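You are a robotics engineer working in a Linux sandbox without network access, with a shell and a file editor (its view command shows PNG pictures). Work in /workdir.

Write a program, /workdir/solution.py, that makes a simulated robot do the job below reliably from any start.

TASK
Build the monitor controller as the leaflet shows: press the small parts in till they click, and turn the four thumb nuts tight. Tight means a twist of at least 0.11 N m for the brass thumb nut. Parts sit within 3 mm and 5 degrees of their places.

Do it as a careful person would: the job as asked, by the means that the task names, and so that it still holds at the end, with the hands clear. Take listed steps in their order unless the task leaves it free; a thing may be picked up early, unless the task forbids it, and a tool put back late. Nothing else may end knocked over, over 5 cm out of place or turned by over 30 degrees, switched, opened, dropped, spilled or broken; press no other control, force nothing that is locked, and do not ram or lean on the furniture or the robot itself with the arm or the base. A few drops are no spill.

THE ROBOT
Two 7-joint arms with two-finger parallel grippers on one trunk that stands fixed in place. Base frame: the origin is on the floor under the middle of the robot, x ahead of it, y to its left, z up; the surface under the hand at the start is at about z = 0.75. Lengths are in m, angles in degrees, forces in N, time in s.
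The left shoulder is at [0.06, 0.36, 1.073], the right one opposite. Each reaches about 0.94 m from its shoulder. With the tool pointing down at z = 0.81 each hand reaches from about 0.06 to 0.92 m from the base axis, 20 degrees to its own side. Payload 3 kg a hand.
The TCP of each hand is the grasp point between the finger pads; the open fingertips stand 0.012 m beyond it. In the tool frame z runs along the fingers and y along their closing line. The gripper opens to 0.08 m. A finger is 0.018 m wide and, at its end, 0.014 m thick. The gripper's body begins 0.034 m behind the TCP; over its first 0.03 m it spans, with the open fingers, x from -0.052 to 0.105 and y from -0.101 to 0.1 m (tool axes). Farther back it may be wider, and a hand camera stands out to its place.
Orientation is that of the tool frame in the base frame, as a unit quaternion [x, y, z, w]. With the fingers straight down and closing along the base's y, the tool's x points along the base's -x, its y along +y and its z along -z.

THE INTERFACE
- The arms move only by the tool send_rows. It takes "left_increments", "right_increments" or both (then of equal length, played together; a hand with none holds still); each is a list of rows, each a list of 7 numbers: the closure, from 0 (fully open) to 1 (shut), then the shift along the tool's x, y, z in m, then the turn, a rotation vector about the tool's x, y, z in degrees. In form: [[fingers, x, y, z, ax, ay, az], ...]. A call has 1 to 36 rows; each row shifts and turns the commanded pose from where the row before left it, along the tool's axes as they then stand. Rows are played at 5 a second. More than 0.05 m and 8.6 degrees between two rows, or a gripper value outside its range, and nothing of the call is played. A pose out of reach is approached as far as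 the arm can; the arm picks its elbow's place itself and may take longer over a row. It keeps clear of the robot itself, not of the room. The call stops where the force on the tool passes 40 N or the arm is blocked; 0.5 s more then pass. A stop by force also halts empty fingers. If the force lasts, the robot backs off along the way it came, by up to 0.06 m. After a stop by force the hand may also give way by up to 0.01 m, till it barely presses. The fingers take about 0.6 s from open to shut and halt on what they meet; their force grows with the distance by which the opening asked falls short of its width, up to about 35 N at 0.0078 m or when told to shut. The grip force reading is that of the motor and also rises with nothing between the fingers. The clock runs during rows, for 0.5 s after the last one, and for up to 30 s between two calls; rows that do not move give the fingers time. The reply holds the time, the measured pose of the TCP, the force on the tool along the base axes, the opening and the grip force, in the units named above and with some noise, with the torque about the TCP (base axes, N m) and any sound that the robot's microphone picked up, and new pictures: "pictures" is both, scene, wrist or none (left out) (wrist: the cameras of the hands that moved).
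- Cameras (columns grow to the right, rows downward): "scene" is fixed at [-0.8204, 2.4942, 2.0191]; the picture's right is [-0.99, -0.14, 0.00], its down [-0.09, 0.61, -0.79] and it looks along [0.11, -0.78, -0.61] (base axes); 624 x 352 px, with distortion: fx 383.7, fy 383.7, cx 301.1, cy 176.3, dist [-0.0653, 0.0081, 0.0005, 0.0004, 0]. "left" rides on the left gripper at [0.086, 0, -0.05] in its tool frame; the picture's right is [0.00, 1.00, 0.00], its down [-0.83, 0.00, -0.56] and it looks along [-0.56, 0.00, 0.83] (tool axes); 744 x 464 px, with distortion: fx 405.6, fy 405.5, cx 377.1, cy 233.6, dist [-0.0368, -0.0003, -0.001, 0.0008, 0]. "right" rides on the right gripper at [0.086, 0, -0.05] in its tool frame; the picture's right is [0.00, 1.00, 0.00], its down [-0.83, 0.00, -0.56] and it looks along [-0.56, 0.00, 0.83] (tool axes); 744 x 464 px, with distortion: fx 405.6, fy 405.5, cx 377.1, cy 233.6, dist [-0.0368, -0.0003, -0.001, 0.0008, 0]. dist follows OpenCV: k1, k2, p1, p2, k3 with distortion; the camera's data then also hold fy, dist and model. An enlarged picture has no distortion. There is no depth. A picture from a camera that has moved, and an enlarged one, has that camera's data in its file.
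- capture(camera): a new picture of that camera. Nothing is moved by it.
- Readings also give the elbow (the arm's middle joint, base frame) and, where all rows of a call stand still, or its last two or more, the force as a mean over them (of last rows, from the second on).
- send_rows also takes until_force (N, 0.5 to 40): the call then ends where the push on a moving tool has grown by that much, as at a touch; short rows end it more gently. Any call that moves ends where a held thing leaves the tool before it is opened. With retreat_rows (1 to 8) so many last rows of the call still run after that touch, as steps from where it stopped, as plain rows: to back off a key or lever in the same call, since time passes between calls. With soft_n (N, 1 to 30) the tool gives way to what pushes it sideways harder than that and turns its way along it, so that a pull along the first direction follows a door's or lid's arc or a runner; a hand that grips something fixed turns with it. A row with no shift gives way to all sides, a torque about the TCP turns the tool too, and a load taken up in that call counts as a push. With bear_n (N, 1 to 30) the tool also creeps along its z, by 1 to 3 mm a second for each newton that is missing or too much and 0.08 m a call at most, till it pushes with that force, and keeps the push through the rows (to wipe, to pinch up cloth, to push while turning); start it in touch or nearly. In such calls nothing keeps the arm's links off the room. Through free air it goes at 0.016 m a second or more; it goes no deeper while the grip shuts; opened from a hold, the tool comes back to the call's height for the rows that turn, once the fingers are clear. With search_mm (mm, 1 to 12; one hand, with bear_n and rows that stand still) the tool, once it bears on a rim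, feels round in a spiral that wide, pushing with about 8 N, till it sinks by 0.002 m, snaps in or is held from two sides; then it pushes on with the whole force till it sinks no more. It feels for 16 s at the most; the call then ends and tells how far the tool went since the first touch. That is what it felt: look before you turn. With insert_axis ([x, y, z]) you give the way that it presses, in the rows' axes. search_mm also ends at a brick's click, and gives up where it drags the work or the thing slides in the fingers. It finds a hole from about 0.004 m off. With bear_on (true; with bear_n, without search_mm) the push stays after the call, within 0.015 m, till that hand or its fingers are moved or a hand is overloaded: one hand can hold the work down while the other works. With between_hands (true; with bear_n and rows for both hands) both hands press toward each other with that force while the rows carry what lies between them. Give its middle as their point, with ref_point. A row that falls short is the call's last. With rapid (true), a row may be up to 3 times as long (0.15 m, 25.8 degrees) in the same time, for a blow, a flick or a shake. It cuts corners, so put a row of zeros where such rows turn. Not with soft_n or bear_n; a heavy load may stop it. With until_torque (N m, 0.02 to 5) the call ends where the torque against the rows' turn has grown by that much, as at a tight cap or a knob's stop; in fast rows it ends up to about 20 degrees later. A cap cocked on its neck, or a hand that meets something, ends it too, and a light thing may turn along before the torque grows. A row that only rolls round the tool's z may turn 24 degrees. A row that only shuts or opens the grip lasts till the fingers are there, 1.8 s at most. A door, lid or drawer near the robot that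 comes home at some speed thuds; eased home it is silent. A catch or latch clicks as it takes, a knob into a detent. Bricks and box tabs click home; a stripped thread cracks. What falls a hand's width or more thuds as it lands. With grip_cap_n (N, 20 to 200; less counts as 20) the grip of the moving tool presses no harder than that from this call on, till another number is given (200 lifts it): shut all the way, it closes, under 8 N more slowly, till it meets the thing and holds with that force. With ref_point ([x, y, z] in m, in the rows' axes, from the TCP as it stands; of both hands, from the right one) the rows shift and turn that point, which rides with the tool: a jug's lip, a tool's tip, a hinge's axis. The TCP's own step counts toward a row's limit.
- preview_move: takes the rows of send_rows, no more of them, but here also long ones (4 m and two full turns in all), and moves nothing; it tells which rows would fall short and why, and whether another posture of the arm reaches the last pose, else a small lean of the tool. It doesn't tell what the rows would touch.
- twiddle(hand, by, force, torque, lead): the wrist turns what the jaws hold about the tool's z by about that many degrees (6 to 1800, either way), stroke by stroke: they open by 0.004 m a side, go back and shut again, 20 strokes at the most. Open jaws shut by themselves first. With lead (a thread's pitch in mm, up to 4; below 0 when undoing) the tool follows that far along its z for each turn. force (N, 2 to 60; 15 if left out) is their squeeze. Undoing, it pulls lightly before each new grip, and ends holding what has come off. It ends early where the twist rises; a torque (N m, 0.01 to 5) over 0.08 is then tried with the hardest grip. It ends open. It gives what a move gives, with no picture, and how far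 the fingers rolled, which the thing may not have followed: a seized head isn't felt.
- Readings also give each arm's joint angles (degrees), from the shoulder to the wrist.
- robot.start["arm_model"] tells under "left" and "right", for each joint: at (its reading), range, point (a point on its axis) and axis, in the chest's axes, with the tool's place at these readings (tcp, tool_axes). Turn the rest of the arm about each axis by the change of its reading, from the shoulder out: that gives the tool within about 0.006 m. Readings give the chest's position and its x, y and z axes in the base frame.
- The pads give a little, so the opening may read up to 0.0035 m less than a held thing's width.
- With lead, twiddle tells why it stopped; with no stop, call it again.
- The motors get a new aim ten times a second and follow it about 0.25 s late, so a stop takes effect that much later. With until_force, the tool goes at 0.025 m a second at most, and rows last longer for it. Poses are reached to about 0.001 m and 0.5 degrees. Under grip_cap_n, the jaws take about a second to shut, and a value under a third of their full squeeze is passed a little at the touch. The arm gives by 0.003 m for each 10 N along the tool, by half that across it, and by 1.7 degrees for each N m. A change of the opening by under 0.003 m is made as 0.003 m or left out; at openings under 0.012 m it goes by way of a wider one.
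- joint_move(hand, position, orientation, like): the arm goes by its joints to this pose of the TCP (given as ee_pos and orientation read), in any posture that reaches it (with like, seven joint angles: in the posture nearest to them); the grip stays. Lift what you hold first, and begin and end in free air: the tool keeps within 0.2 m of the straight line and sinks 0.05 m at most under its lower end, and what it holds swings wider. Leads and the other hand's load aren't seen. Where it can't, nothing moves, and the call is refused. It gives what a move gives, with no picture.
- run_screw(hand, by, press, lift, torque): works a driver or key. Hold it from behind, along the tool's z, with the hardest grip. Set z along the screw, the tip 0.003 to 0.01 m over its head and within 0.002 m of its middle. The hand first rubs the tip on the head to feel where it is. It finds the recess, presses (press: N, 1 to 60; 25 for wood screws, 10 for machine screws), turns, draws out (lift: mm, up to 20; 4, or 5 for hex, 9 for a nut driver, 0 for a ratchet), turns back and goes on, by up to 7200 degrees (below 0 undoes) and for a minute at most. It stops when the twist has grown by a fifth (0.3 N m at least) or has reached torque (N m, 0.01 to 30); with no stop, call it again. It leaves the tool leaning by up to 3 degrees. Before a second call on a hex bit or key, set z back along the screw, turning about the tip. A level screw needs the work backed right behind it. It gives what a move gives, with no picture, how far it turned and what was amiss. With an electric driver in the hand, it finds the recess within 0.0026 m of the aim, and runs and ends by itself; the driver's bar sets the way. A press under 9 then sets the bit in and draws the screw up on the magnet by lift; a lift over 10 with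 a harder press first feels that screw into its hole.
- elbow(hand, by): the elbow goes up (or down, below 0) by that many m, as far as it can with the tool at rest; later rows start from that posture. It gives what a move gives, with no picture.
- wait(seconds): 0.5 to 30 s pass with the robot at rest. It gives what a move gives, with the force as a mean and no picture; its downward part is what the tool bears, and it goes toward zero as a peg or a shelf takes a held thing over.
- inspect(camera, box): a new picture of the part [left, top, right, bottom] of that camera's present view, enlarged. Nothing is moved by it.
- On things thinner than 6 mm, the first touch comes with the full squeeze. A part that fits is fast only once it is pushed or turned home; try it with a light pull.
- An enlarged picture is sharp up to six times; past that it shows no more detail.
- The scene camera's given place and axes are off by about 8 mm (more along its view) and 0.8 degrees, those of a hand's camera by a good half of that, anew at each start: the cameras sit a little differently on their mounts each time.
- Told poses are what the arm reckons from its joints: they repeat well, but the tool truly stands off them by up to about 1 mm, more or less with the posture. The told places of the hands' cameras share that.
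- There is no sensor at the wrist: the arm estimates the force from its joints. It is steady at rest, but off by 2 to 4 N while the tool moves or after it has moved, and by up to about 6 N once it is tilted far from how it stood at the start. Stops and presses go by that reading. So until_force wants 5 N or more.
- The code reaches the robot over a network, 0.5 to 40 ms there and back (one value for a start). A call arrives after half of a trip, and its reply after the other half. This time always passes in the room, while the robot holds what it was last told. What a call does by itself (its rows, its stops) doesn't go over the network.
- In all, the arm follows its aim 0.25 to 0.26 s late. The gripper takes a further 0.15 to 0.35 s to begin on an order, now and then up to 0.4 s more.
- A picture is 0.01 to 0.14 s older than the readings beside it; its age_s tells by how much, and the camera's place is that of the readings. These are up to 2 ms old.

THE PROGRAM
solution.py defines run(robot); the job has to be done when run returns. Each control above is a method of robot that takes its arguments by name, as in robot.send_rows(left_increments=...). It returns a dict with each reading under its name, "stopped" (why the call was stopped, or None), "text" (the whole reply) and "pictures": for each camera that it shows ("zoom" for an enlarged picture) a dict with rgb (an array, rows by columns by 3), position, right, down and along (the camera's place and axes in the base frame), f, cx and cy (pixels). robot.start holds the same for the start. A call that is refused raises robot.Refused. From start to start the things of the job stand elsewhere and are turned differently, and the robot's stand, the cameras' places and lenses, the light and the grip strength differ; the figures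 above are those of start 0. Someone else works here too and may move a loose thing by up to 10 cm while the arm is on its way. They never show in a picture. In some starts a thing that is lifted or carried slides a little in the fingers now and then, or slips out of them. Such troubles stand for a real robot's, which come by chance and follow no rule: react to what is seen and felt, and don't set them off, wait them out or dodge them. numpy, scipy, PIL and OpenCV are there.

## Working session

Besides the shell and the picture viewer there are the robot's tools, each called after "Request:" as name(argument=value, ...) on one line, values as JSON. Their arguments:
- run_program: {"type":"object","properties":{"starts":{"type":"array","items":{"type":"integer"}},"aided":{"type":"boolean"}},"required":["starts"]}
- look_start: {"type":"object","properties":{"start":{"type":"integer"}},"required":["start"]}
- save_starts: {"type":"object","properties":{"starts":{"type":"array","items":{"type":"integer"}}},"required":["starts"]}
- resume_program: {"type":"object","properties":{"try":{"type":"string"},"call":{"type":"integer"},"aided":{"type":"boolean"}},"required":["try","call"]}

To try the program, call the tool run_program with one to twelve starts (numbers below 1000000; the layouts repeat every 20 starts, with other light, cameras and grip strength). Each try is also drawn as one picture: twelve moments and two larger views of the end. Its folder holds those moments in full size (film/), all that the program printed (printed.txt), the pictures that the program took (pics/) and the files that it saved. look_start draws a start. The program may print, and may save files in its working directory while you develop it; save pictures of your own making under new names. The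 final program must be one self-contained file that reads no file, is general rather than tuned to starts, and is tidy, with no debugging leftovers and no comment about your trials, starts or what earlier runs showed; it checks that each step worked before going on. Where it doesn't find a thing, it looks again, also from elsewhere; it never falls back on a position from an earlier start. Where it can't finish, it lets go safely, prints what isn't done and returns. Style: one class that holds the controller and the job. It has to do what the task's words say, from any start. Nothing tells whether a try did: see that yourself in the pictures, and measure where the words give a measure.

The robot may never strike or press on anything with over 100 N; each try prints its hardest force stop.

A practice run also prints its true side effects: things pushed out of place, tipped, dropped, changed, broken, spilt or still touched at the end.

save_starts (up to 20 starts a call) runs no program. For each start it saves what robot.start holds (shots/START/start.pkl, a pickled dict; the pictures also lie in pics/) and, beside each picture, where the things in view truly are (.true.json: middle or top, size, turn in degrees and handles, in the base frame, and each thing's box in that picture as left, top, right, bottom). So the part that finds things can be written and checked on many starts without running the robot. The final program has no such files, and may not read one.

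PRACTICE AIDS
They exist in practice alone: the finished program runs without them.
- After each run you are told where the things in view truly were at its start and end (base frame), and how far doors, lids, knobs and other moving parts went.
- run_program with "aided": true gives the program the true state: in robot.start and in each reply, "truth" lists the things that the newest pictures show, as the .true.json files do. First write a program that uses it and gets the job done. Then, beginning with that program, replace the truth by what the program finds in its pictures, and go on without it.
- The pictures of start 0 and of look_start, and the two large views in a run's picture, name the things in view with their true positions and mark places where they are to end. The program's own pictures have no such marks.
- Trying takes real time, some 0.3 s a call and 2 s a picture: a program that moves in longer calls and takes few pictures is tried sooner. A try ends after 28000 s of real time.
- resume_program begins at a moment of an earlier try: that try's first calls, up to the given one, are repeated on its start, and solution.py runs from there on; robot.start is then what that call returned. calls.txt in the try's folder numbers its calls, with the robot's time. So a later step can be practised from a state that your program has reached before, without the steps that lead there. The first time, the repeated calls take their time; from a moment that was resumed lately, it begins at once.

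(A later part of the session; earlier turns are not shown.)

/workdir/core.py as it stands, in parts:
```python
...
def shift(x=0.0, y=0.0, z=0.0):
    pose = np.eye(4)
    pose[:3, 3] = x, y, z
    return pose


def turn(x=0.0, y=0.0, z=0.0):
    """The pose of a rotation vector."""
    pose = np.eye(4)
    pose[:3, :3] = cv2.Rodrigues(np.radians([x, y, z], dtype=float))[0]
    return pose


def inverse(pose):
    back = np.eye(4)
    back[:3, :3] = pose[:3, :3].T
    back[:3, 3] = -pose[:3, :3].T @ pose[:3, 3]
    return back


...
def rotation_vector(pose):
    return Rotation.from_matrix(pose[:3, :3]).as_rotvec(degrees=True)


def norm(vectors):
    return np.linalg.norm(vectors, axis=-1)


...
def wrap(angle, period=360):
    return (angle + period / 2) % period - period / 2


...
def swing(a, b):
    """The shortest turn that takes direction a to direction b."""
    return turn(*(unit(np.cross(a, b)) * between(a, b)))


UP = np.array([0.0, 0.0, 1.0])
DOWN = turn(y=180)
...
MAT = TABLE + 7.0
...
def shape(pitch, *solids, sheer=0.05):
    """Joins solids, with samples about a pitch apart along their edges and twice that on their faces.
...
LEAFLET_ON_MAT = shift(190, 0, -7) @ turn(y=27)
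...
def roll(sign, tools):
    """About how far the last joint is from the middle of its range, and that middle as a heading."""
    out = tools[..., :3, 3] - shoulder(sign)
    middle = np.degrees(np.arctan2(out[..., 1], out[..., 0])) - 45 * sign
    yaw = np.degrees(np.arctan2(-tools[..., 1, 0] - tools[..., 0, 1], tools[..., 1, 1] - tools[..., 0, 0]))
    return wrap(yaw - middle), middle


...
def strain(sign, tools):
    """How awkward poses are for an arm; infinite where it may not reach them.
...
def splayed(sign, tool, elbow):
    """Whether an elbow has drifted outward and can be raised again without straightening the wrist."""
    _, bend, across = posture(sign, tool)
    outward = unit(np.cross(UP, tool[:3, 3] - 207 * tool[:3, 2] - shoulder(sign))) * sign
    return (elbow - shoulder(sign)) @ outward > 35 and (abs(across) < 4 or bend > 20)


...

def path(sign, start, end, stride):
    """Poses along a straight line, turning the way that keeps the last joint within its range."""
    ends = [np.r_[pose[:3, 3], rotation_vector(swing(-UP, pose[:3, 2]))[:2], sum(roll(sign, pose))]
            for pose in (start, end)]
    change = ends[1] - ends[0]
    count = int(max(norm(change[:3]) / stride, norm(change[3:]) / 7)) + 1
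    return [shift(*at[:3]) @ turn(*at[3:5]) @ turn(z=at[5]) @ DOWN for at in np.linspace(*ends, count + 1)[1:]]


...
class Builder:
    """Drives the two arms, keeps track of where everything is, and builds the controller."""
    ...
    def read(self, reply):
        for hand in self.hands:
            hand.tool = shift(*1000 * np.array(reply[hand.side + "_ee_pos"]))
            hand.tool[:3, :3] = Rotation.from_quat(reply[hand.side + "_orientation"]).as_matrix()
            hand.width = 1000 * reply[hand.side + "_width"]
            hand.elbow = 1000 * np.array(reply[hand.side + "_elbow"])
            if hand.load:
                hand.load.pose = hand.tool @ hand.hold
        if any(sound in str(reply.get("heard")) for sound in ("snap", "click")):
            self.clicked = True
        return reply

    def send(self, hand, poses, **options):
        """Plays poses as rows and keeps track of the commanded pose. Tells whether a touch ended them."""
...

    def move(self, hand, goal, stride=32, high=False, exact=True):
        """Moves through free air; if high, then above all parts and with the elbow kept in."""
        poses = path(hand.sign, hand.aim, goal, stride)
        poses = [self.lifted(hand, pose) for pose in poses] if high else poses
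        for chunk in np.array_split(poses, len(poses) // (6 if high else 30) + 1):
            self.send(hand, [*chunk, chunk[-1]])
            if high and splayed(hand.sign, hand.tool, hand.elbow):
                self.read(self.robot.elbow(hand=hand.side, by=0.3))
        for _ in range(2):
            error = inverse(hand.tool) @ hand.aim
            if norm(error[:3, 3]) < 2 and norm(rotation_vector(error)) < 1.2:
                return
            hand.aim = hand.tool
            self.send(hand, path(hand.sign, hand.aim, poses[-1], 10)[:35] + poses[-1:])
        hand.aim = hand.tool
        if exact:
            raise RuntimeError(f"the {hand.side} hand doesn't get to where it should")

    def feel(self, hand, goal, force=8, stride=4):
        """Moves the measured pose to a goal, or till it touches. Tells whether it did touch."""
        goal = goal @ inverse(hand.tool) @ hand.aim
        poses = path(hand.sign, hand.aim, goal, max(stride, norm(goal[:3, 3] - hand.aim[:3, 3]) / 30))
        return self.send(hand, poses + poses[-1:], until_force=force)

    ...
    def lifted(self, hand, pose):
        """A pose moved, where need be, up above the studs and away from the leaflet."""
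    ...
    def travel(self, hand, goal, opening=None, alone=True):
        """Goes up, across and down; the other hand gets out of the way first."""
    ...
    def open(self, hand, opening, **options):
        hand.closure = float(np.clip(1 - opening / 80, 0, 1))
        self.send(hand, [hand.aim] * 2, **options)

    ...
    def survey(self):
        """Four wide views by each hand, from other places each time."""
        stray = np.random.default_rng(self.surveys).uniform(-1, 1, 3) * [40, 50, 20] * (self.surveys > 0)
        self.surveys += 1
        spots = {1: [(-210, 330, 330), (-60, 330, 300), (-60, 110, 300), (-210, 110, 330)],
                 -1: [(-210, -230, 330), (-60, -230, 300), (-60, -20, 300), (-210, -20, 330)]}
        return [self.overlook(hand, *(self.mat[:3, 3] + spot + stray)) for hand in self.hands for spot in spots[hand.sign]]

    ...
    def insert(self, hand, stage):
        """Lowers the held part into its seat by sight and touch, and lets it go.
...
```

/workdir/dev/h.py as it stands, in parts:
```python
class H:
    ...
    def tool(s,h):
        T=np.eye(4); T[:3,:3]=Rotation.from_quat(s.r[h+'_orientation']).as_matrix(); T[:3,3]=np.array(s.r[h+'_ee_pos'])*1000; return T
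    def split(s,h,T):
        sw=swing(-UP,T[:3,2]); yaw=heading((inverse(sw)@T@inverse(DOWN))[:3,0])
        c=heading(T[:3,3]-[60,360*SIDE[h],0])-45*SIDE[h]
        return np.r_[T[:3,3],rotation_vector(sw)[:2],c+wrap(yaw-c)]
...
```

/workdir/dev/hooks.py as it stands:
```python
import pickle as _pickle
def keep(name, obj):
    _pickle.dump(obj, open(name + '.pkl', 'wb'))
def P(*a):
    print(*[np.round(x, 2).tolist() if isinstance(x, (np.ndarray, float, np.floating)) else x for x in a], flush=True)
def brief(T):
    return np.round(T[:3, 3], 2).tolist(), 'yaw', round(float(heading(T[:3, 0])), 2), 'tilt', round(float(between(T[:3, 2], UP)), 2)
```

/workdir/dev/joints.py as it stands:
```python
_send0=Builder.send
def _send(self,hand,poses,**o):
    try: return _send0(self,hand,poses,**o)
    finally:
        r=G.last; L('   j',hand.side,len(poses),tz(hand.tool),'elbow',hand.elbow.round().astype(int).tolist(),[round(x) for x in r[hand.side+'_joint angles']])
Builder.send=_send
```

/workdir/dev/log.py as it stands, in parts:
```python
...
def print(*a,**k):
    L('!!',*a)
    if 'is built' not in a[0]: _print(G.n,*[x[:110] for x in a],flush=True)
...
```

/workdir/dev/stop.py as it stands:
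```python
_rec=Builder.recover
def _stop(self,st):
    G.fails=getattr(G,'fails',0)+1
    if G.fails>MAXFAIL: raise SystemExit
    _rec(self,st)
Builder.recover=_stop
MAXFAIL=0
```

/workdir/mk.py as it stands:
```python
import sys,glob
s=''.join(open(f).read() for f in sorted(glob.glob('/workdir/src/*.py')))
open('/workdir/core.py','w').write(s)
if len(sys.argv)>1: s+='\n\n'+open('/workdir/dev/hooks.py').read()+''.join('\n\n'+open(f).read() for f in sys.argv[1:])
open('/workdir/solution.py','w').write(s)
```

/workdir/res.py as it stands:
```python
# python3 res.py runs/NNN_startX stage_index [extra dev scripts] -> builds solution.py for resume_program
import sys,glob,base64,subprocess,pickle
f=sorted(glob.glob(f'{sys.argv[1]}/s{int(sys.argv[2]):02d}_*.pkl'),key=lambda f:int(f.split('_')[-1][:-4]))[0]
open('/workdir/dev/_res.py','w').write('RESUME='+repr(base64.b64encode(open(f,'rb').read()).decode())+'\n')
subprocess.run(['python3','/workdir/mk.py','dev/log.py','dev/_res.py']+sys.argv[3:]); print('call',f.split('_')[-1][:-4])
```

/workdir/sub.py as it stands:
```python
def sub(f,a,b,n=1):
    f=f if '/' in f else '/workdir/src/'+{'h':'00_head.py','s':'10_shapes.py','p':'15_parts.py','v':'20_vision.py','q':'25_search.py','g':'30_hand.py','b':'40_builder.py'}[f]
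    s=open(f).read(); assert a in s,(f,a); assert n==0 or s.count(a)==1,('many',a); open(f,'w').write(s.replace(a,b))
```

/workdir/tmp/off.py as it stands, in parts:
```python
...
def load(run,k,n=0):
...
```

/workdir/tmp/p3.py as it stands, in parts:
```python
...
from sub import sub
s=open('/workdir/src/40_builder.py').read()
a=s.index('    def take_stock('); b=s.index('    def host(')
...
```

```bash
cd /workdir && cat > tmp/p7.py <<'EOF'
import sys; sys.path.insert(0,'/workdir')
from sub import sub
sub('g','''def path(sign, start, end, stride):
    """Poses along a straight line, turning the way that keeps the last joint within its range."""
    ends = [np.r_[pose[:3, 3], rotation_vector(swing(-UP, pose[:3, 2]))[:2], sum(roll(sign, pose))]
            for pose in (start, end)]
    change = ends[1] - ends[0]
''','''def path(hand, goal, stride):
    """Poses along a straight line, turning the way that keeps the last joint within its range."""
    (first, first_middle), (last, last_middle) = roll(hand.sign, hand.aim), roll(hand.sign, goal)
    first, last = first_middle + hand.wrist + wrap(first - hand.wrist), last_middle + last
    if abs(wrap(last - first)) < 5:
        last = first + wrap(last - first)
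    ends = [np.r_[pose[:3, 3], rotation_vector(swing(-UP, pose[:3, 2]))[:2], yaw]
            for pose, yaw in ((hand.aim, first), (goal, last))]
    change = ends[1] - ends[0]
''')
sub('b','''            hand.elbow = 1000 * np.array(reply[hand.side + "_elbow"])
''','''            hand.elbow = 1000 * np.array(reply[hand.side + "_elbow"])
            hand.wrist = hand.sign * (reply[hand.side + "_joint angles"][6] + 45)
''')
s=open('/workdir/src/40_builder.py').read()
a=s.index('    def move('); b=s.index('    def feel(')
s=s[:a]+'''    def move(self, hand, goal, stride=32, high=False, exact=True):
        """Moves through free air; if high, then above all parts and with the elbow kept in."""
        for _ in range(3):
            poses = [self.lifted(hand, pose) if high else pose for pose in path(hand, goal, stride)]
            for chunk in np.array_split(poses, len(poses) // (6 if high else 30) + 1):
                self.send(hand, [*chunk, chunk[-1]])
                if high:
                    self.tuck(hand)
                error = inverse(hand.tool) @ hand.aim
                if norm(error[:3, 3]) > 2 or norm(rotation_vector(error)) > 1.2:
                    hand.aim, stride = hand.tool, min(stride, 16)
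                    break
            else:
                return
        if exact:
            raise RuntimeError(f"the {hand.side} hand doesn't get to where it should")

    def tuck(self, hand):
        if splayed(hand.sign, hand.tool, hand.elbow):
            self.read(self.robot.elbow(hand=hand.side, by=0.3))

'''+s[b:]
open('/workdir/tmp/newmove.txt','w').write(s)
sub('b','poses = path(hand.sign, hand.aim, goal, stride)','poses = path(hand, goal, stride)')
sub('b','path(hand.sign, hand.aim, poses[-1], 10)[:35] + poses[-1:]','path(hand, poses[-1], 10)[:36]')
sub('b','poses = path(hand.sign, hand.aim, goal, max(','poses = path(hand, goal, max(')
EOF
python3 tmp/p7.py; python3 mk.py && cat core.py > solution.py && cat >> solution.py <<'EOF'

def run(robot):
    st=dict(robot.start); lens=dict(position=[0,0,0],right=[1,0,0],down=[0,1,0],along=[0,0,1]); st['pictures']=dict(left=lens,right=lens)
    b=Builder(Record(start=st,send_rows=robot.send_rows,elbow=robot.elbow)); hand=b.hands[0]; hand.closure=1-hand.width/80
    print([j['range'] for j in robot.start.get('arm_model',{}).get('left',{}).get('joints',[])])
    def show(t,r):
        b.read(r); print(t,hand.tool[:3,3].round(1),'roll',np.round(roll(1,hand.tool)[0]),[round(x) for x in r['left_joint angles']],hand.elbow.round(),r['stopped'],[l for l in r['text'].split('\n') if 'rolled' in l or 'strokes' in l],r['t'])
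    for yaw,by in ((-71,-360),(10,360),(10,-720),(10,720),(-71,120)):
        b.move(hand,shift(595,129,825.5)@turn(z=yaw)@DOWN,3); show('back',robot.wait(seconds=0.5))
        show('elbow',robot.elbow(hand='left',by=0.3))
        show(f'tw{by}',robot.twiddle(hand='left',by=by,force=35,torque=0.22)); hand.aim=hand.tool; hand.closure=1-hand.width/80
EOF
python3 - <<'EOF'
import pickle
s=pickle.load(open('/workdir/shots/0/start.pkl','rb'))['arm_model']
print(str(s['left'])[:900])
EOF
```

```text
{'at': [4.97, 6.12, 5.16, 120.51, -0.67, 53.47, 10.58], 'range': [[-164.0, 164.0], [-99.0, 99.0], [-164.0, 164.0], [6.0, 174.0], [-164.0, 164.0], [-33.0, 179.0], [-209.0, 119.0]], 'point': [[0.06, 0.36, 0.0], [0.06, 0.36, 0.0], [0.0936, 0.3571, 0.3142], [0.1743, 0.3426, 0.3054], [0.5259, 0.2783, 0.1427], [0.5259, 0.2783, 0.1427], [0.6123, 0.2623, 0.0356]], 'axis': [[0.0, 0.0, -1.0], [0.0867, 0.9962, 0.0], [-0.1062, 0.0092, -0.9943], [0.1755, 0.9844, -0.0096], [-0.7893, 0.1465, 0.5963], [0.1824, 0.9832, -0.0001], [0.0013, -0.0001, 1.0]], 'slides': [False, False, False, False, False, False, False], 'tcp': [0.6122, 0.2623, -0.0644], 'tool_axes': [[-1.0, -0.0012, 0.0013], [-0.0012, 1.0, 0.0001], [-0.0013, 0.0001, -1.0]]}
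```

Request:
resume_program(try="047_start11", call=602)

```text
start 11: the program ran to its end; ended at 1128 s after 20 calls; force stops 0; side effects: none; picture: runs/049_start11/film.png
truly, at the start (base frame, m): steel controller base middle [0.606, 0.064, 0.784], turned 80.0 degrees; green controller board middle [0.466, 0.141, 0.764], turned -56.0 degrees; white spacer middle [0.616, 0.425, 0.764], turned -176.0 degrees; white spacer middle [0.698, 0.378, 0.771], turned 150.0 degrees; white spacer middle [0.748, 0.069, 0.771], turned -70.0 degrees; white spacer middle [0.668, 0.21, 0.771], turned -109.0 degrees; clear cover middle [0.616, 0.31, 0.767], turned -90.0 degrees; black heat sink middle [0.492, 0.02, 0.766], turned 71.0 degrees; red firmware module middle [0.587, -0.192, 0.76], turned 1.0 degrees; blue audio module middle [0.733, -0.145, 0.76], turned 85.0 degrees; orange fuse middle [0.739, -0.007, 0.76], turned -85.0 degrees; brass thumb nut middle [0.712, 0.082, 0.763], turned -81.0 degrees; brass thumb nut middle [0.631, -0.218, 0.763], turned -113.0 degrees; brass thumb nut middle [0.616, -0.119, 0.763], turned -33.0 degrees; blue kit board middle [0.598, 0.095, 0.758], turned -90.0 degrees
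truly, at the end (base frame, m): steel controller base middle [0.606, 0.064, 0.784], turned 80.0 degrees; green controller board middle [0.605, 0.064, 0.779], turned -100.0 degrees; white spacer middle [0.639, 0.122, 0.788], turned -136.0 degrees; white spacer middle [0.596, 0.13, 0.788], turned -121.0 degrees; clear cover middle [0.607, 0.064, 0.803], turned -100.0 degrees; black heat sink middle [0.611, 0.075, 0.784], turned 80.0 degrees; red firmware module middle [0.617, 0.108, 0.786], turned 80.0 degrees; blue audio module middle [0.605, 0.044, 0.786], turned 80.0 degrees; yellow voltage jumper middle [0.618, 0.018, 0.786], turned 80.0 degrees; brass thumb nut middle [0.596, 0.13, 0.813], turned 144.0 degrees; brass thumb nut middle [0.631, -0.218, 0.763], turned -113.0 degrees; brass thumb nut middle [0.616, -0.119, 0.763], turned -33.0 degrees; blue kit board middle [0.598, 0.095, 0.758], turned -90.0 degrees; leaflet middle [0.892, 0.082, 0.883], turned -91.0 degrees
[]
back [594.9 128.9 826.2] roll -3.0 [7, 29, 16, 120, -14, 33, -38] [ 278.  311. 1311.] None [] 969.2
elbow [594.9 128.9 826.3] roll -3.0 [7, 29, 16, 120, -14, 33, -38] [ 278.  311. 1311.] None [] 970.0
tw-360 [592.9 131.2 827.6] roll 178.0 [47, 30, -23, 120, 20, 34, 119] [ 236.  220. 1310.] None ['fingers rolled: -360.0', 'strokes: 3'] 989.2
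back [595.1 128.9 825.5] roll 78.0 [30, 28, -7, 120, 6, 32, 29] [ 256.  256. 1313.] None [] 993.9
elbow [595.1 128.9 825.5] roll 78.0 [30, 28, -7, 120, 6, 32, 29] [ 256.  256. 1313.] None [] 994.7
tw360 [591.6 129.5 825.8] roll -102.0 [-7, 32, 30, 120, -27, 35, -129] [ 291.  347. 1304.] None ['fingers rolled: 360.0', 'strokes: 3'] 1013.8
back [595.  129.5 825.8] roll 78.0 [26, 28, -3, 120, 3, 32, 31] [ 259.  266. 1314.] None [] 1020.8
elbow [595.  129.5 825.8] roll 78.0 [26, 28, -3, 120, 3, 32, 31] [ 259.  266. 1314.] None [] 1021.6
tw-720 [591.9 129.3 827. ] roll 79.0 [27, 27, -4, 121, 4, 32, 32] [ 256.  264. 1316.] None ['fingers rolled: -720.0', 'strokes: 6'] 1071.1
back [595.1 128.9 826.1] roll 78.0 [27, 28, -4, 120, 4, 32, 31] [ 259.  264. 1314.] None [] 1073.2
elbow [595.1 128.9 826.1] roll 78.0 [27, 28, -4, 120, 4, 32, 31] [ 259.  264. 1314.] None [] 1074.0
tw720 [591.7 129.5 825.4] roll -102.0 [-10, 33, 33, 119, -30, 36, -127] [ 294.  356. 1301.] None ['fingers rolled: 720.0', 'strokes: 5'] 1114.9
back [595.1 128.8 825.6] roll -3.0 [8, 29, 15, 120, -13, 33, -39] [ 277.  308. 1311.] None [] 1119.6
elbow [595.1 128.8 825.5] roll -3.0 [8, 29, 15, 120, -13, 33, -39] [ 277.  308. 1311.] None [] 1120.4
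tw120 [593.9 130.2 826.1] roll -123.0 [-14, 35, 37, 119, -34, 38, -145] [ 299.  368. 1296.] None ['fingers rolled: 120.0', 'strokes: 2'] 1128.3
```

```bash
cd /workdir; for s in 12 18; do echo == $s; grep -B4 -E "doesn't get|STOP" runs/047_start$s/log.txt | cut -c1-200; done
```

```text
== 12
 424 take jumper right (522,5,771 y180 lean6) cost 7.6 touch 35 room 3.4
 436 take jumper 0.81 (528.7,5.0,762.4 y89.7 t96.3) moved [0.1, 0.4, -0.0] [0.0, -0.2, -0.1] truth[0.1, -0.1, -0.2] y-90.0 t96
 439   held 9.9 of 10.5 miss [0.2, 0.0, 0.2]
 441 sight_load jumper 0.72 (528.5,5.0,787.2 y89.7 t97.0) moved [-0.2, -0.0, 0.0] [0.0, 0.3, 0.0] truth[0.3, -0.0, 0.2] y-90.0 t96
 445 STOP send_rows stopped in row 4 (right hand): the held thing left the tool; the commanded pose is now the measured one
--
 546 take jumper 0.63 (518.4,4.2,757.1 y44.3 t0.1) moved [-0.8, 0.0, 0.1] [-0.0, 0.0, -0.2] truth[-0.4, -0.2, 0.0] y-136.0 t0
 549   held 5.5 of 6.8 miss [0.0, 0.0, -0.1]
 551 sight_load jumper 0.64 (517.8,3.8,781.9 y-135.5 t0.5) moved [-0.1, -0.3, -0.0] [0.0, -0.4, -0.1] truth[0.2, 0.2, 0.2] y-136.0 t2
 551 insert left width 5.5
 555 STOP send_rows stopped in row 3 (left hand): the held thing left the tool; the commanded pose is now the measured one
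--
 867 confirm cover 0.4 (714.0,118.1,801.1 y12.8 t0.1) moved [0.0, -0.1, -0.3] [-0.2, -0.1, -0.4] truth[-1.0, -1.2, 0.4] y13.0 t0
 867 ===== nut 12 sim 1346.5 real 2188
 878 study nut 0.75 (779.5,9.5,757.7 y-2.0 t0.6) moved [-0.2, 0.1, 0.2] [0.4, -0.2, 0.1] truth[-0.4, -0.5, -0.5] y155.0 t0
 878 take nut left (781,8,775 y-28 lean15) cost 2.0 touch 34 room 4.7
 885 !! Trouble with the nut: the left hand doesn't get to where it should
--
1020   in (656,82,825 y-77 lean1) False
1021 twiddle [655.3, 84.6, 823.9] ['fingers rolled: 720.0', 'strokes: 6'] [-0.03, 0.11, -0.06]
1023 twiddle [655.1, 85.7, 822.9] ['fingers rolled: 720.0', 'strokes: 6'] [-0.17, -0.02, 0.03]
1025 twiddle [654.4, 85.8, 822.0] ['fingers rolled: 720.0', 'strokes: 6'] [-0.09, -0.08, -0.05]
1027 STOP twiddle the twist at the wrist rose to the torque asked for
--
1070 feel insert touch left [-0.4, -0.1, 6.2] F [2.3, 1.3, -0.2] h 4.2
1071   in (645,130,826 y86 lean1) False
1072 twiddle [644.2, 127.5, 824.8] ['fingers rolled: 720.0', 'strokes: 6'] [0.01, -0.04, 0.14]
1074 twiddle [645.4, 128.5, 821.9] ['fingers rolled: 720.0', 'strokes: 6'] [-0.12, 0.14, 0.11]
1076 STOP twiddle the twist at the wrist rose to the torque asked for
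--
1151 feel insert touch left [0.1, -0.1, 6.3] F [1.7, 0.4, 1.2] h 4.3
1152   in (778,110,826 y-63 lean0) False
1153 twiddle [778.1, 112.5, 825.8] ['fingers rolled: 720.0', 'strokes: 6'] [-0.23, 0.18, 0.13]
1155 twiddle [777.3, 112.1, 824.6] ['fingers rolled: 720.0', 'strokes: 6'] [-0.07, -0.04, 0.01]
1157 STOP twiddle the twist at the wrist rose to the torque asked for
--
1163 confirm nut 0.7 (777.9,112.9,805.2 y12.6 t0.4) moved [0.0, 0.3, 0.4] [-0.3, -0.0, 0.0] truth[-0.8, 0.1, 0.1] y-74.0 t0
1163 ===== nut 15 sim 2230.6 real 3651
1178 study nut 0.74 (586.3,-149.5,757.2 y3.6 t0.3) moved [-0.1, -0.1, 0.2] [-0.3, -0.1, -0.3] truth[-0.3, -0.5, 0.0] y-34.0 t0
1178 take nut left (586,-149,774 y-87 lean0) cost 4.6 touch 24 room 4.5
1189 !! Trouble with the nut: the left hand doesn't get to where it should
--
1298 sight_work base 0.51 (711.9,120.6,756.7 y12.9 t0.4) moved [0.0, 0.2, -0.0] [0.0, -0.0, 0.0] truth[-0.8, 0.6, 0.3] y-167.0 t0
1300 feel insert touch left [0.1, 0.3, 6.5] F [1.7, 0.5, 3.0] h 4.4
1301   in (767,157,828 y-62 lean8) False
1302 twiddle [766.7, 158.4, 829.5] ['fingers rolled: 720.0', 'strokes: 6'] [-0.26, -0.01, -0.01]
1304 STOP twiddle the force on the tool passed its limit at 50 N (the readings are from after the stop); the commanded pose is now the measured one
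1304 twiddle [766.7, 160.2, 830.8] ['fingers rolled: 613.0', 'strokes: 6'] [-0.18, 0.06, 0.0]
1307 !! Trouble with the nut: the left hand doesn't get to where it should
--
1356 take nut left (773,157,825 y-87 lean0) cost 1.7 touch 24 room 6.7
1364 take nut 0.69 (773.1,157.6,807.3 y-87.1 t0.2) moved [0.1, 1.0, -0.2] [0.1, -0.0, -0.0] truth[-0.1, -0.6, -1.1] y143.0 t0
1367   held 16.9 of 18.5 miss [0.5, 0.0, 1.1]
1368 twiddle [772.2, 158.8, 823.3] ['fingers rolled: 720.0', 'strokes: 6'] [-0.32, -0.16, 0.02]
1370 STOP twiddle the twist at the wrist rose to the torque asked for
== 18
 433   in (551,129,806 y-93 lean1) True
 435 ===== spacer 7 sim 721.3 real 1554
 447 study spacer 0.77 (698.1,5.4,757.7 y22.0 t0.2) moved [0.0, 0.0, -0.0] [0.1, -0.0, -0.3] truth[-0.1, -0.4, -0.7] y-8.0 t0
 447 take spacer left (698,5,784 y-79 lean0) cost 4.6 touch 14 room 8
 457 !! Trouble with the spacer: the left hand doesn't get to where it should
 495 stock 17 s (569.0,87.2,756.8 y86.9 t0.1) cover[622, 303, 766] nut[546, -173, 762] spacer[728, 390, 771] spacer[683, 120, 770] nut[627, -98, 763] nut[711, -118, 762] spacer[643, 447, 764] spacer[6
 495 ===== spacer 7 sim 799.6 real 1637
 510 study spacer 0.79 (698.1,5.4,757.6 y-18.2 t0.3) moved [-0.0, 0.0, 0.3] [-0.1, -0.4, -0.0] truth[0.0, -0.3, -0.6] y-8.0 t0
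 510 take spacer left (698,5,784 y-49 lean0) cost 4.6 touch 14 room 8
 518 !! Trouble with the spacer: the left hand doesn't get to where it should
--
 823   in (589,23,826 y87 lean1) False
 824 twiddle [588.6, 22.1, 824.1] ['fingers rolled: 720.0', 'strokes: 5'] [-0.08, -0.2, 0.12]
 826 twiddle [586.9, 20.8, 824.1] ['fingers rolled: 720.0', 'strokes: 5'] [-0.12, -0.35, 0.04]
 828 twiddle [587.4, 21.1, 823.3] ['fingers rolled: 720.0', 'strokes: 5'] [-0.02, -0.09, 0.15]
 830 STOP twiddle the twist at the wrist rose to the torque asked for
--
 903   in (542,23,825 y-78 lean1) False
 904 twiddle [540.8, 24.8, 824.6] ['fingers rolled: 720.0', 'strokes: 5'] [0.42, 0.1, -0.13]
 906 twiddle [538.1, 26.1, 824.4] ['fingers rolled: 720.0', 'strokes: 5'] [0.41, 0.08, -0.06]
 908 twiddle [536.0, 25.8, 821.3] ['fingers rolled: 720.0', 'strokes: 5'] [0.58, 0.05, -0.03]
 910 STOP twiddle the twist at the wrist rose to the torque asked for
--
 953   in (596,145,826 y84 lean1) False
 954 twiddle [596.6, 145.4, 824.2] ['fingers rolled: 720.0', 'strokes: 6'] [-0.23, -0.07, -0.02]
 956 twiddle [597.1, 145.2, 824.2] ['fingers rolled: 720.0', 'strokes: 6'] [0.04, -0.1, 0.05]
 958 twiddle [596.7, 145.8, 823.3] ['fingers rolled: 720.0', 'strokes: 6'] [-0.19, -0.1, 0.1]
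 960 STOP twiddle the twist at the wrist rose to the torque asked for
--
 996   in (553,151,826 y40 lean1) False
 997 twiddle [553.2, 151.8, 823.6] ['fingers rolled: 720.0', 'strokes: 6'] [-0.18, -0.06, 0.0]
 999 twiddle [553.1, 151.1, 823.4] ['fingers rolled: 720.0', 'strokes: 6'] [-0.28, -0.16, 0.0]
1001 twiddle [554.0, 150.6, 820.7] ['fingers rolled: 720.0', 'strokes: 6'] [-0.13, -0.24, 0.04]
1003 STOP twiddle the twist at the wrist rose to the torque asked for
```

```bash
cd /workdir && f(){ echo == $1; awk -v a=$2 -v b=$3 '$1>=a && $1<=b' runs/047_start$1/log.txt | grep -v stock | cut -c1-175; }; f 17 96 132; f 17 170 208; f 24 680 694; f 19 196 209; f 19 375 394; f 18 595 608
```

```text
== 17
  96 sight_work board 0.59 (692.5,11.8,773.7 y-87.9 t0.2) moved [0.7, -0.6, 0.0] [-0.0, -0.0, 0.2] truth[-0.5, 1.3, -0.1] y-88.0 t0
  99 sight_load heat sink 0.68 (694.4,23.1,789.1 y-87.9 t0.1) moved [0.0, 0.0, -0.0] [0.1, -0.1, -0.1] truth[-0.4, -0.1, -0.5] y-88.0 t0
 100 sight_work board 0.58 (692.6,12.1,773.7 y-87.8 t0.2) moved [0.1, 0.3, 0.0] [-0.0, -0.0, 0.1] truth[-0.6, 0.9, -0.1] y-88.0 t0
 102 feel insert touch left [0.0, -0.5, 4.2] F [-0.2, 0.3, 2.1] h 2.2
 103 push 32 0 [0.3, 1.3, 3.6] (695,26,800 y-88 lean12) h 2.0
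 104 push 32 3.5 [-1.7, 2.0, 3.5] (696,26,800 y-88 lean12) h 1.9
 107 sight_load heat sink 0.53 (695.4,26.6,787.4 y-87.7 t0.8) moved [1.1, 0.0, -0.0] [-0.4, 0.4, -0.0] truth[-0.3, -0.5, -1.7] y-88.0 t0
 107 sight_load heat sink 0.59 (695.8,28.4,786.9 y-86.6 t1.2) moved [3.0, 0.4, 0.0] [-1.0, 0.6, -1.1] truth[-0.7, -2.3, -1.3] y-88.0 t0
 108 sight_work board 0.61 (692.9,11.7,773.7 y-88.1 t0.2) moved [0.3, -0.4, -0.0] [-0.0, 0.0, -0.3] truth[0.1, 0.3, -0.1] y-88.0 t0
 110 feel insert touch left [0.5, -0.4, 6.4] F [-0.9, 0.3, 0.7] h 4.4
 111 push 32 0 [-0.9, 1.0, 3.1] (695,24,800 y-89 lean13) h 3.0
 112 push 32 3.5 [-0.7, 1.7, 1.9] (696,23,800 y-89 lean13) h 3.0
 113 push 32 5 [-1.3, 2.6, 4.7] (696,23,800 y-89 lean13) h 2.9
 114   in (696,22,800 y-89 lean13) False
 115 press
 121 feel press touch left [0.3, -0.4, 6.8] F [0.3, 0.0, 1.0] 
 122 push 30 0 [0.0, 0.2, 3.3] (695,24,808 y-88 lean0) 
 124 feel press touch left [0.8, -0.0, 6.8] F [-0.4, 1.1, 2.2] 
 125 push 35 3 [-0.7, 1.5, 4.3] (697,25,808 y-88 lean1) 
 131 sight_work board 0.69 (692.9,11.9,773.7 y-88.1 t0.2) moved [0.0, 0.2, 0.0] [-0.0, -0.0, 0.0] truth[0.1, 1.1, -0.1] y-88.0 t0
 132 confirm heat sink 0.52 (695.6,24.5,775.6 y-87.7 t2.1) moved [0.0, 0.3, -0.1] [1.8, -0.8, 0.4] truth[-0.5, -3.2, 2.0] y-88.0 t10
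 132 !! Trouble with the heat sink: the heat sink isn't home
== 17
 170 study heat sink 0.56 (695.4,21.7,777.4 y-88.3 t9.7) moved [0.5, -0.3, 0.0] [-2.0, -0.2, -0.1] truth[-0.4, -2.1, 0.4] y-88.0 t10
 170 take heat sink right (695,22,801 y92 lean5) cost 0.9 touch 53 room 3.5
 179 take heat sink 0.57 (695.2,22.2,777.4 y-88.4 t9.8) moved [-0.2, 0.5, 0.0] [-0.1, 0.1, -0.2] truth[-0.1, -2.7, 0.3] y-88.0 t10
 182   held 21.1 of 21.8 miss [-0.2, 0.0, -0.5]
 184 sight_load heat sink 0.62 (694.9,22.0,802.0 y-88.6 t10.4) moved [0.2, 0.0, 0.2] [0.1, 0.7, -0.1] truth[0.1, -2.6, 0.8] y-88.0 t10
 189 feel set_down touch left [0.6, 0.3, 1.8] F [-0.9, -0.2, 0.6] 
 191 set down (509,-3,808 y45 lean16)
 203 study heat sink 0.62 (515.0,3.6,758.5 y44.8 t0.1) moved [-0.0, 0.0, -0.0] [-0.0, 0.0, 0.0] truth[1.0, 0.4, -0.9] y-135.0 t0
 203 take heat sink left (515,4,776 y-45 lean0) cost 1.4 touch 72 room 8
 208 take heat sink 0.14 (515.0,3.5,757.0 y44.8 t0.1) moved [-0.0, -0.0, 0.0] [0.0, 0.0, 0.0] truth[53.0, -5.5, 0.6] y-144.0 t0
 208 !! Trouble with the heat sink: the heat sink has moved
== 24
 682 sight_load cover 0.46 (598.5,-56.1,845.8 y-88.7 t0.3) moved [0.3, 0.0, -0.1] [-0.0, 0.2, 0.1] truth[-0.5, 1.1, 0.7] y-89.0 t1
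 683 sight_work base 0.41 (694.3,-55.5,756.9 y-88.6 t0.1) moved [-0.3, -1.8, -0.0] [-0.0, 0.0, -0.3] truth[-0.3, 0.6, 0.1] y-88.0 t0
 686 sight_load cover 0.41 (694.0,-55.1,820.2 y-88.6 t0.3) moved [0.2, -0.0, 0.0] [0.0, -0.1, -0.1] truth[-0.0, 0.1, 1.3] y-89.0 t1
 687 sight_work base 0.29 (694.2,-55.2,756.9 y-88.2 t0.1) moved [-0.1, 0.3, 0.0] [0.0, 0.0, 0.4] truth[-0.2, 0.3, 0.1] y-88.0 t0
 689 feel insert free left [-0.2, -0.1, 1.2] F [1.9, -1.2, 3.1] h -0.8
 690   in (694,-56,812 y-88 lean0) False
 694 sight_work base 0.28 (694.4,-54.8,756.9 y-88.0 t0.1) moved [0.1, 0.4, -0.0] [-0.0, 0.0, 0.1] truth[-0.4, -0.1, 0.1] y-88.0 t0
 694 sight_work base 0.28 (694.4,-54.8,756.9 y-88.0 t0.1) moved [0.1, 0.4, -0.0] [-0.0, 0.0, 0.1] truth[-0.4, -0.1, 0.1] y-88.0 t0
 694 !! Trouble with the cover: the base has moved
== 19
 197 take red module 0.53 (606.8,-318.5,759.9 y51.9 t90.0) moved [0.2, -0.0, -0.0] [-0.1, -0.1, -0.4] truth[-0.3, -0.1, -0.1] y-128.0 t90
 200   held 15.0 of 15.8 miss [-0.1, 0.0, 0.7]
 202 sight_load red module 0.36 (606.0,-318.8,784.4 y51.6 t90.9) moved [-0.2, 0.1, -0.1] [-0.0, 1.0, 0.1] truth[-0.6, 0.1, 0.7] y-128.0 t90
 209 sight_load red module 0.2 (518.2,9.5,884.9 y13.9 t32.5) moved [0.8, 0.0, 0.5] [-0.0, -0.8, 0.0] truth[0.4, 0.3, -0.0] y-166.0 t33
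 209 sight_load red module 0.27 (518.0,9.8,884.8 y13.8 t33.6) moved [0.7, 0.0, 1.1] [0.0, 0.6, 0.0] truth[0.6, -0.2, 0.2] y-166.0 t33
 209 !! Trouble with the red module: the red module doesn't sit well in the fingers
== 19
 384 study jumper 0.73 (708.2,-161.2,762.5 y-116.0 t96.4) moved [-0.0, -0.0, 0.0] [0.0, 0.0, 0.0] truth[0.1, -0.0, -0.3] y64.0 t96
 384 take jumper right (722,-168,770 y154 lean9) cost 2.1 touch 48 room 1.5
 392 take jumper 0.75 (708.6,-161.0,762.5 y-116.1 t96.3) moved [0.4, 0.1, -0.0] [-0.0, -0.1, -0.1] truth[-0.3, -0.2, -0.3] y64.0 t96
 394 feel take touch left [-0.4, 0.1, 5.0] F [0.0, -0.3, -1.3] 
 394 !! Trouble with the jumper: the fingers meet something on their way to the jumper
== 18
 596 sight_work base 0.65 (569.2,86.2,756.8 y87.3 t0.3) moved [-1.2, -0.3, 0.0] [-0.0, 0.0, 0.5] truth[0.8, 1.0, 0.2] y87.0 t0
 597 confirm spacer 0.57 (588.4,22.1,773.0 y87.3 t0.0) moved [0.3, 0.1, -0.1] [-0.3, 0.1, 0.0] truth[-0.4, 0.9, 1.0] y79.0 t0
 597 ===== spacer 8 sim 983.2 real 1836
 608 study spacer 0.29 (405.6,24.2,749.7 y-1.0 t0.3) moved [0.0, -0.1, -0.0] [0.2, -0.0, 0.0] truth[182.4, -1.2, 24.3] y79.0 t0
 608 !! Trouble with the spacer: the spacer isn't where it was seen
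```

```bash
cd /workdir && awk '$1>=76 && $1<=96' runs/047_start17/log.txt | cut -c1-175; python3 - <<'EOF'
import cv2,numpy as np
R='/workdir/runs/'
def g(f,w):
    a=cv2.imread(R+f); return cv2.resize(a,None,fx=w,fy=w,interpolation=cv2.INTER_AREA)
rows=[[g('047_start17/o0099_sight_load_heatsink.jpg',.6),g('047_start17/o0107_sight_load_heatsink.jpg',.6),g('047_start17/o0132_confirm_heatsink.jpg',.6)],
[g('047_start19/o0209_sight_load_redmodule.jpg',.6),g('047_start19/o0392_take_jumper.jpg',.6),g('047_start24/o0694_sight_work_base.jpg',.6)],
[g('047_start18/o0608_study_spacer.jpg',.6),g('047_start19/o0202_sight_load_redmodule.jpg',.6)]]
rows=[np.hstack(r) for r in rows]; W=max(r.shape[1] for r in rows)
cv2.imwrite('/workdir/tmp/c.jpg',np.vstack([np.pad(r,((0,0),(0,W-r.shape[1]),(0,0))) for r in rows]))
EOF
```

```text
  81 study heat sink 0.6 (804.4,81.0,757.6 y153.0 t0.5) moved [-0.2, 0.0, 0.3] [0.4, 0.0, -0.2] truth[-0.4, 0.1, 0.0] y-27.0 t0
  81 take heat sink left (802,82,781 y-27 lean12) cost 6.3 touch 59 room 8
  85 take heat sink 0.61 (804.3,81.1,757.6 y153.2 t0.4) moved [-0.1, 0.1, -0.0] [-0.1, -0.0, 0.2] truth[-0.3, -0.1, 0.0] y-27.0 t0
  88   held 21.1 of 21.8 miss [-0.0, 0.0, -0.1]
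  90 sight_load heat sink 0.69 (804.3,81.5,782.1 y-26.5 t0.4) moved [0.0, 0.0, -0.1] [0.2, 0.3, -0.1] truth[-0.4, 0.6, -0.5] y-27.0 t0
  90 insert left width 21.1
  95 sight_load heat sink 0.71 (628.8,20.5,832.2 y-87.9 t0.1) moved [0.0, 0.0, 0.0] [0.1, -0.1, -0.0] truth[-0.8, 0.5, -0.6] y-88.0 t0
  96 sight_work board 0.59 (692.5,11.8,773.7 y-87.9 t0.2) moved [0.7, -0.6, 0.0] [-0.0, -0.0, 0.2] truth[-0.5, 1.3, -0.1] y-88.0 t0
```

View /workdir/tmp/c.jpg

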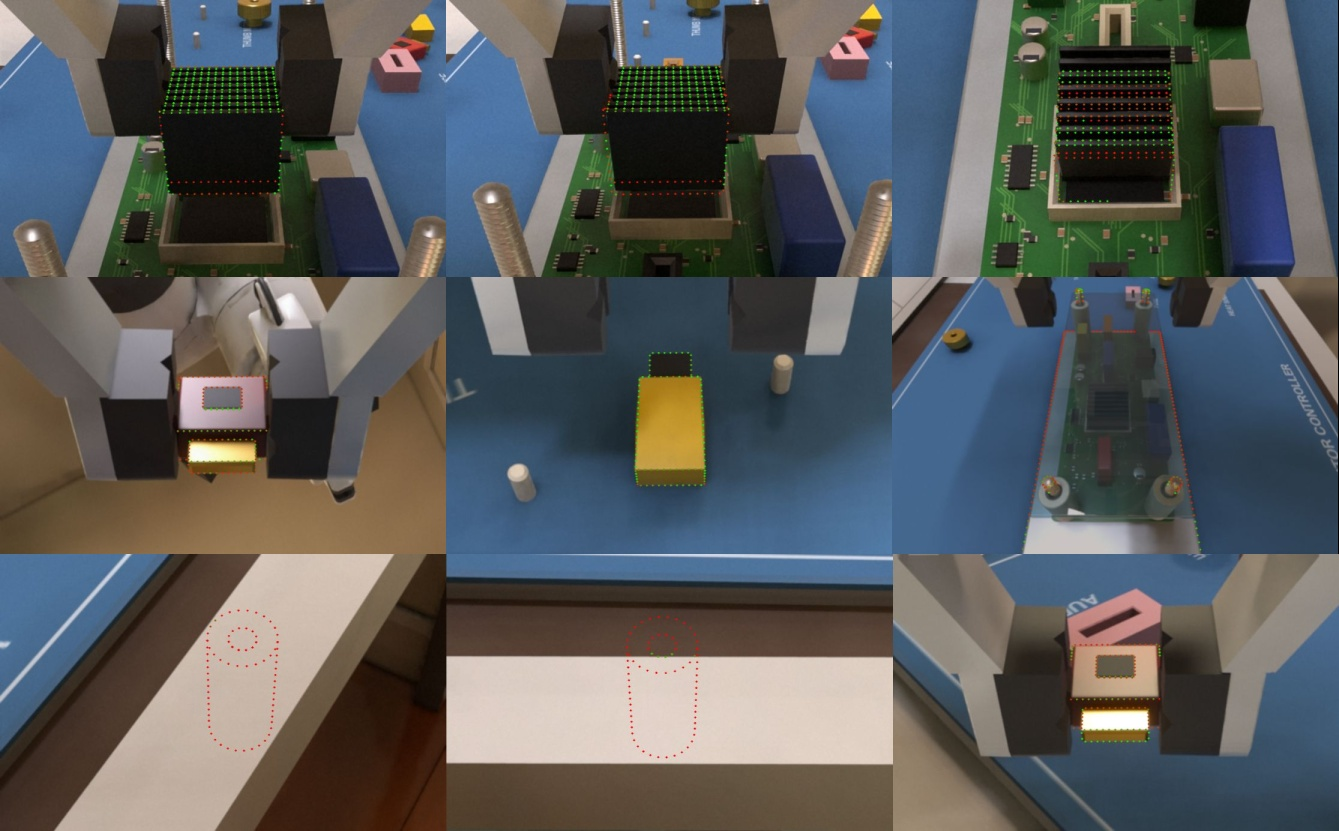

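```bash
cd /workdir && python3 res.py runs/047_start18 7 dev/stop.py dev/joints.py; grep -hE -A3 "feel insert touch" runs/04[57]_*/log.txt | grep -B1 -A2 "push 32 0" | grep -vE "^--|sight|=====" | awk '{ if ($2=="feel") printf "\n touch %s:", $NF; else if ($2=="push") printf " p%s->%s", $4,$NF; else if ($2=="heard") printf " CLICK"; else if ($2=="in") printf " in" }' | sort | uniq | awk '{printf "%s |", $0}'
```

```text
call 435
 CLICK p0->-1.7 in CLICK p0->0.2 in | touch 2.2: p0->2.0 p3.5->1.9 | touch 3.9: p0->0.2 in CLICK p0->0.2 in CLICK p0->-1.1 in CLICK p0->-2.5 in CLICK p0->-4.1 in CLICK p0->0.9 in CLICK p0->1.3 in CLICK p0->-0.0 in CLICK p0->0.4 in CLICK p0->1.0 in CLICK p0->1.2 in | touch 4.4: p0->3.0 p3.5->3.0 p5->2.9 CLICK p0->0.1 in CLICK p0->-1.9 in CLICK p0->0.1 in CLICK p0->-0.1 in | touch 5.0: p0->3.7 CLICK p3.5->0.2 CLICK p0->0.2 in CLICK p0->-0.3 in CLICK p0->1.8 in CLICK p0->-1.6 in CLICK p0->-0.2 in CLICK p0->-0.7 in CLICK p0->-3.7 in CLICK p0->2.0 in CLICK p0->0.7 in CLICK p0->3.6 in CLICK p0->-0.5 in CLICK p0->-0.7 in CLICK p0->0.7 in | touch 9.1: p0->8.8 CLICK p3.5->2.4 CLICK p0->-0.7 in CLICK p0->-0.6 in CLICK p0->-0.7 in CLICK p0->-1.1 in CLICK p0->0.4 in CLICK p0->0.8 in CLICK p0->-0.4 in CLICK p0->-0.0 in CLICK p0->-0.8 in CLICK p0->-1.6 in CLICK p0->-4.3 in CLICK p0->0.3 in CLICK p0->-0.1 in CLICK p0->0.3 in CLICK p0->-1.1 in CLICK p0->1.5 in CLICK p0->0.1 in CLICK p0->0.4 in CLICK p0->-0.8 in CLICK p0->0.1 in |
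```

Request:
resume_program(try="047_start18", call=435, aided=true)

```text
start 18: the program ran to its end; ended at 745 s after 21 calls; force stops 0; side effects: none; picture: runs/050_start18/film.png
truly, at the start (base frame, m): steel controller base middle [0.57, 0.087, 0.784], turned 87.0 degrees; green controller board middle [0.495, 0.299, 0.772], turned -150.0 degrees; white spacer middle [0.728, 0.389, 0.771], turned -74.0 degrees; white spacer middle [0.643, 0.447, 0.764], turned -38.0 degrees; white spacer middle [0.698, 0.005, 0.771], turned -8.0 degrees; white spacer middle [0.683, 0.12, 0.771], turned 87.0 degrees; clear cover middle [0.621, 0.303, 0.767], turned -91.0 degrees; black heat sink middle [0.728, 0.166, 0.766], turned 92.0 degrees; red firmware module middle [0.698, -0.196, 0.76], turned 158.0 degrees; blue audio module middle [0.606, -0.161, 0.76], turned 162.0 degrees; orange fuse middle [0.741, 0.122, 0.76], turned -103.0 degrees; brass thumb nut middle [0.628, -0.098, 0.763], turned 139.0 degrees; brass thumb nut middle [0.711, -0.117, 0.763], turned 150.0 degrees; blue kit board middle [0.599, 0.088, 0.758], turned -91.0 degrees; leaflet middle [0.888, 0.095, 0.883], turned -90.0 degrees
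truly, at the end (base frame, m): steel controller base middle [0.57, 0.087, 0.784], turned 87.0 degrees; green controller board middle [0.569, 0.087, 0.779], turned 87.0 degrees; white spacer middle [0.728, 0.389, 0.771], turned -74.0 degrees; white spacer middle [0.643, 0.447, 0.764], turned -38.0 degrees; white spacer middle [0.698, 0.005, 0.771], turned -8.0 degrees; white spacer middle [0.683, 0.12, 0.771], turned 87.0 degrees; clear cover middle [0.621, 0.303, 0.767], turned -91.0 degrees; black heat sink middle [0.566, 0.075, 0.784], turned 87.0 degrees; orange fuse middle [0.568, 0.141, 0.784], turned 87.0 degrees; brass thumb nut middle [0.546, -0.173, 0.763], turned -174.0 degrees; brass thumb nut middle [0.628, -0.098, 0.763], turned 139.0 degrees; brass thumb nut middle [0.711, -0.117, 0.763], turned 150.0 degrees; blue kit board middle [0.599, 0.088, 0.758], turned -91.0 degrees; leaflet middle [0.888, 0.095, 0.883], turned -90.0 degrees; black kit board middle [0.878, 0.095, 0.413], turned -90.0 degrees
456 Trouble with the spacer: the fingers meet something on their way to the spacer
 456 END built 6 of 15 sim 745.1 real 539
```

```bash
cd /workdir && cut -c1-175 runs/050_start18/log.txt; awk '$1>=435 && $1<=458' runs/047_start18/calls.txt | tr '\n' ';'
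```

```text
 435 ===== spacer 7 sim 0 real 524
 436    j left 2 (551,130,844 y-92 lean2) elbow [300, 446, 1277] [144, -43, -118, 124, -54, 49, -32]
 437    j left 4 (618,77,857 y-76 lean1) elbow [334, 403, 1246] [156, -49, -123, 106, -51, 55, -19]
 439    j left 4 (685,24,870 y-60 lean0) elbow [372, 373, 1168] [164, -66, -115, 83, -62, 71, -3]
 441    j left 2 (685,24,870 y-60 lean0) elbow [372, 373, 1169] [164, -66, -115, 83, -62, 71, -3]
 443    j left 6 (679,12,870 y-26 lean0) elbow [376, 372, 1156] [164, -69, -111, 83, -66, 73, 33]
 445    j left 5 (676,2,870 y0 lean0) elbow [378, 371, 1145] [164, -72, -108, 82, -70, 76, 61]
 447 study spacer 0.79 (698.1,5.4,757.5 y-3.3 t0.2) moved [-0.0, 0.0, 0.2] [-0.1, -0.3, 0.0] truth[-0.1, -0.4, -0.5] y-8.0 t0
 447 take spacer left (698,5,784 y-71 lean0) cost 4.6 touch 14 room 8
 448    j left 7 (689,4,845 y-38 lean0) elbow [385, 370, 1104] [164, -81, -102, 78, -78, 80, 22]
 450    j left 6 (699,6,844 y-70 lean0) elbow [386, 370, 1074] [164, -89, -94, 76, -88, 86, -11]
 452    j left 2 (699,6,844 y-70 lean0) elbow [386, 370, 1074] [164, -89, -94, 76, -88, 86, -11]
 453    j left 4 (698,6,813 y-70 lean0) elbow [385, 369, 1037] [164, -97, -90, 75, -97, 89, -11]
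 454 take spacer 0.76 (698.3,4.8,756.8 y-85.6 t0.2) moved [0.2, -0.7, 0.1] [-0.1, 0.1, -0.0] truth[-0.2, 0.2, 0.2] y-8.0 t0
 455    j left 5 (698,7,808 y-71 lean0) elbow [383, 369, 1029] [164, -98, -88, 75, -99, 90, -12]
 456    j left 9 (698,6,796 y-71 lean0) elbow [384, 368, 1031] [164, -98, -91, 75, -97, 87, -12]
 456 !! Trouble with the spacer: the fingers meet something on their way to the spacer
 456 END built 6 of 15 sim 745.1 real 539
435 721.3 s send_rows;436 722.5 s send_rows;437 724.2 s send_rows;438 725.3 s elbow;439 726.8 s send_rows;440 727.8 s elbow;441 729.3 s send_rows;442 729.5 s inspect;443 731.5 s send_rows;444 732.4 s elbow;445 734.1 s send_rows;446 735.1 s elbow;447 735.2 s inspect;448 737.8 s send_rows;449 738.8 s elbow;450 740.5 s send_rows;451 741.5 s elbow;452 743.2 s send_rows;453 744.2 s elbow;454 746.0 s send_rows;455 747.3 s send_rows;456 748.6 s send_rows;457 750.1 s send_rows;458 751.6 s send_rows;
```

```bash
cd /workdir && python3 mk.py && cat > dev/flip.py <<'EOF'

def run(robot):
    b=Builder(robot); b.mat=shift(599,88,MAT); b.leaflet=b.mat@LEAFLET_ON_MAT; b.picture=lambda *a:None
    f=open('log.txt','w'); read=b.read; last={}
    def rd(r):
        read(r)
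        for h in b.hands:
            j=[round(x) for x in r[h.side+'_joint angles']]
            if last.get(h.side) is None or np.abs(np.subtract(last[h.side],j)).max()>1:
                print(h.side,h.tool[:3,3].round().astype(int).tolist(),j,h.elbow.round().astype(int).tolist(),'FLIP'*(abs(j[0])>90),file=f,flush=True); last[h.side]=j
        return r
    b.read=rd; rng=np.random.default_rng(int(robot.start['left_ee_pos'][0]*1e4))
    for k in range(4):
        print('survey',file=f); b.survey()
        for i in range(6):
            h=b.hands[i%2]
            while True:
                T=shift(rng.uniform(420,760),rng.uniform(-250,450),860)@turn(z=rng.uniform(0,360))@turn(y=rng.choice([0,0,12,-15]))@DOWN
                if strain(h.sign,T)<3: break
            print('work',file=f)
            try: b.travel(h,T)
            except RuntimeError as e: print(e,file=f)
EOF
cat core.py dev/flip.py > solution.py
```

```text
(no output)
```

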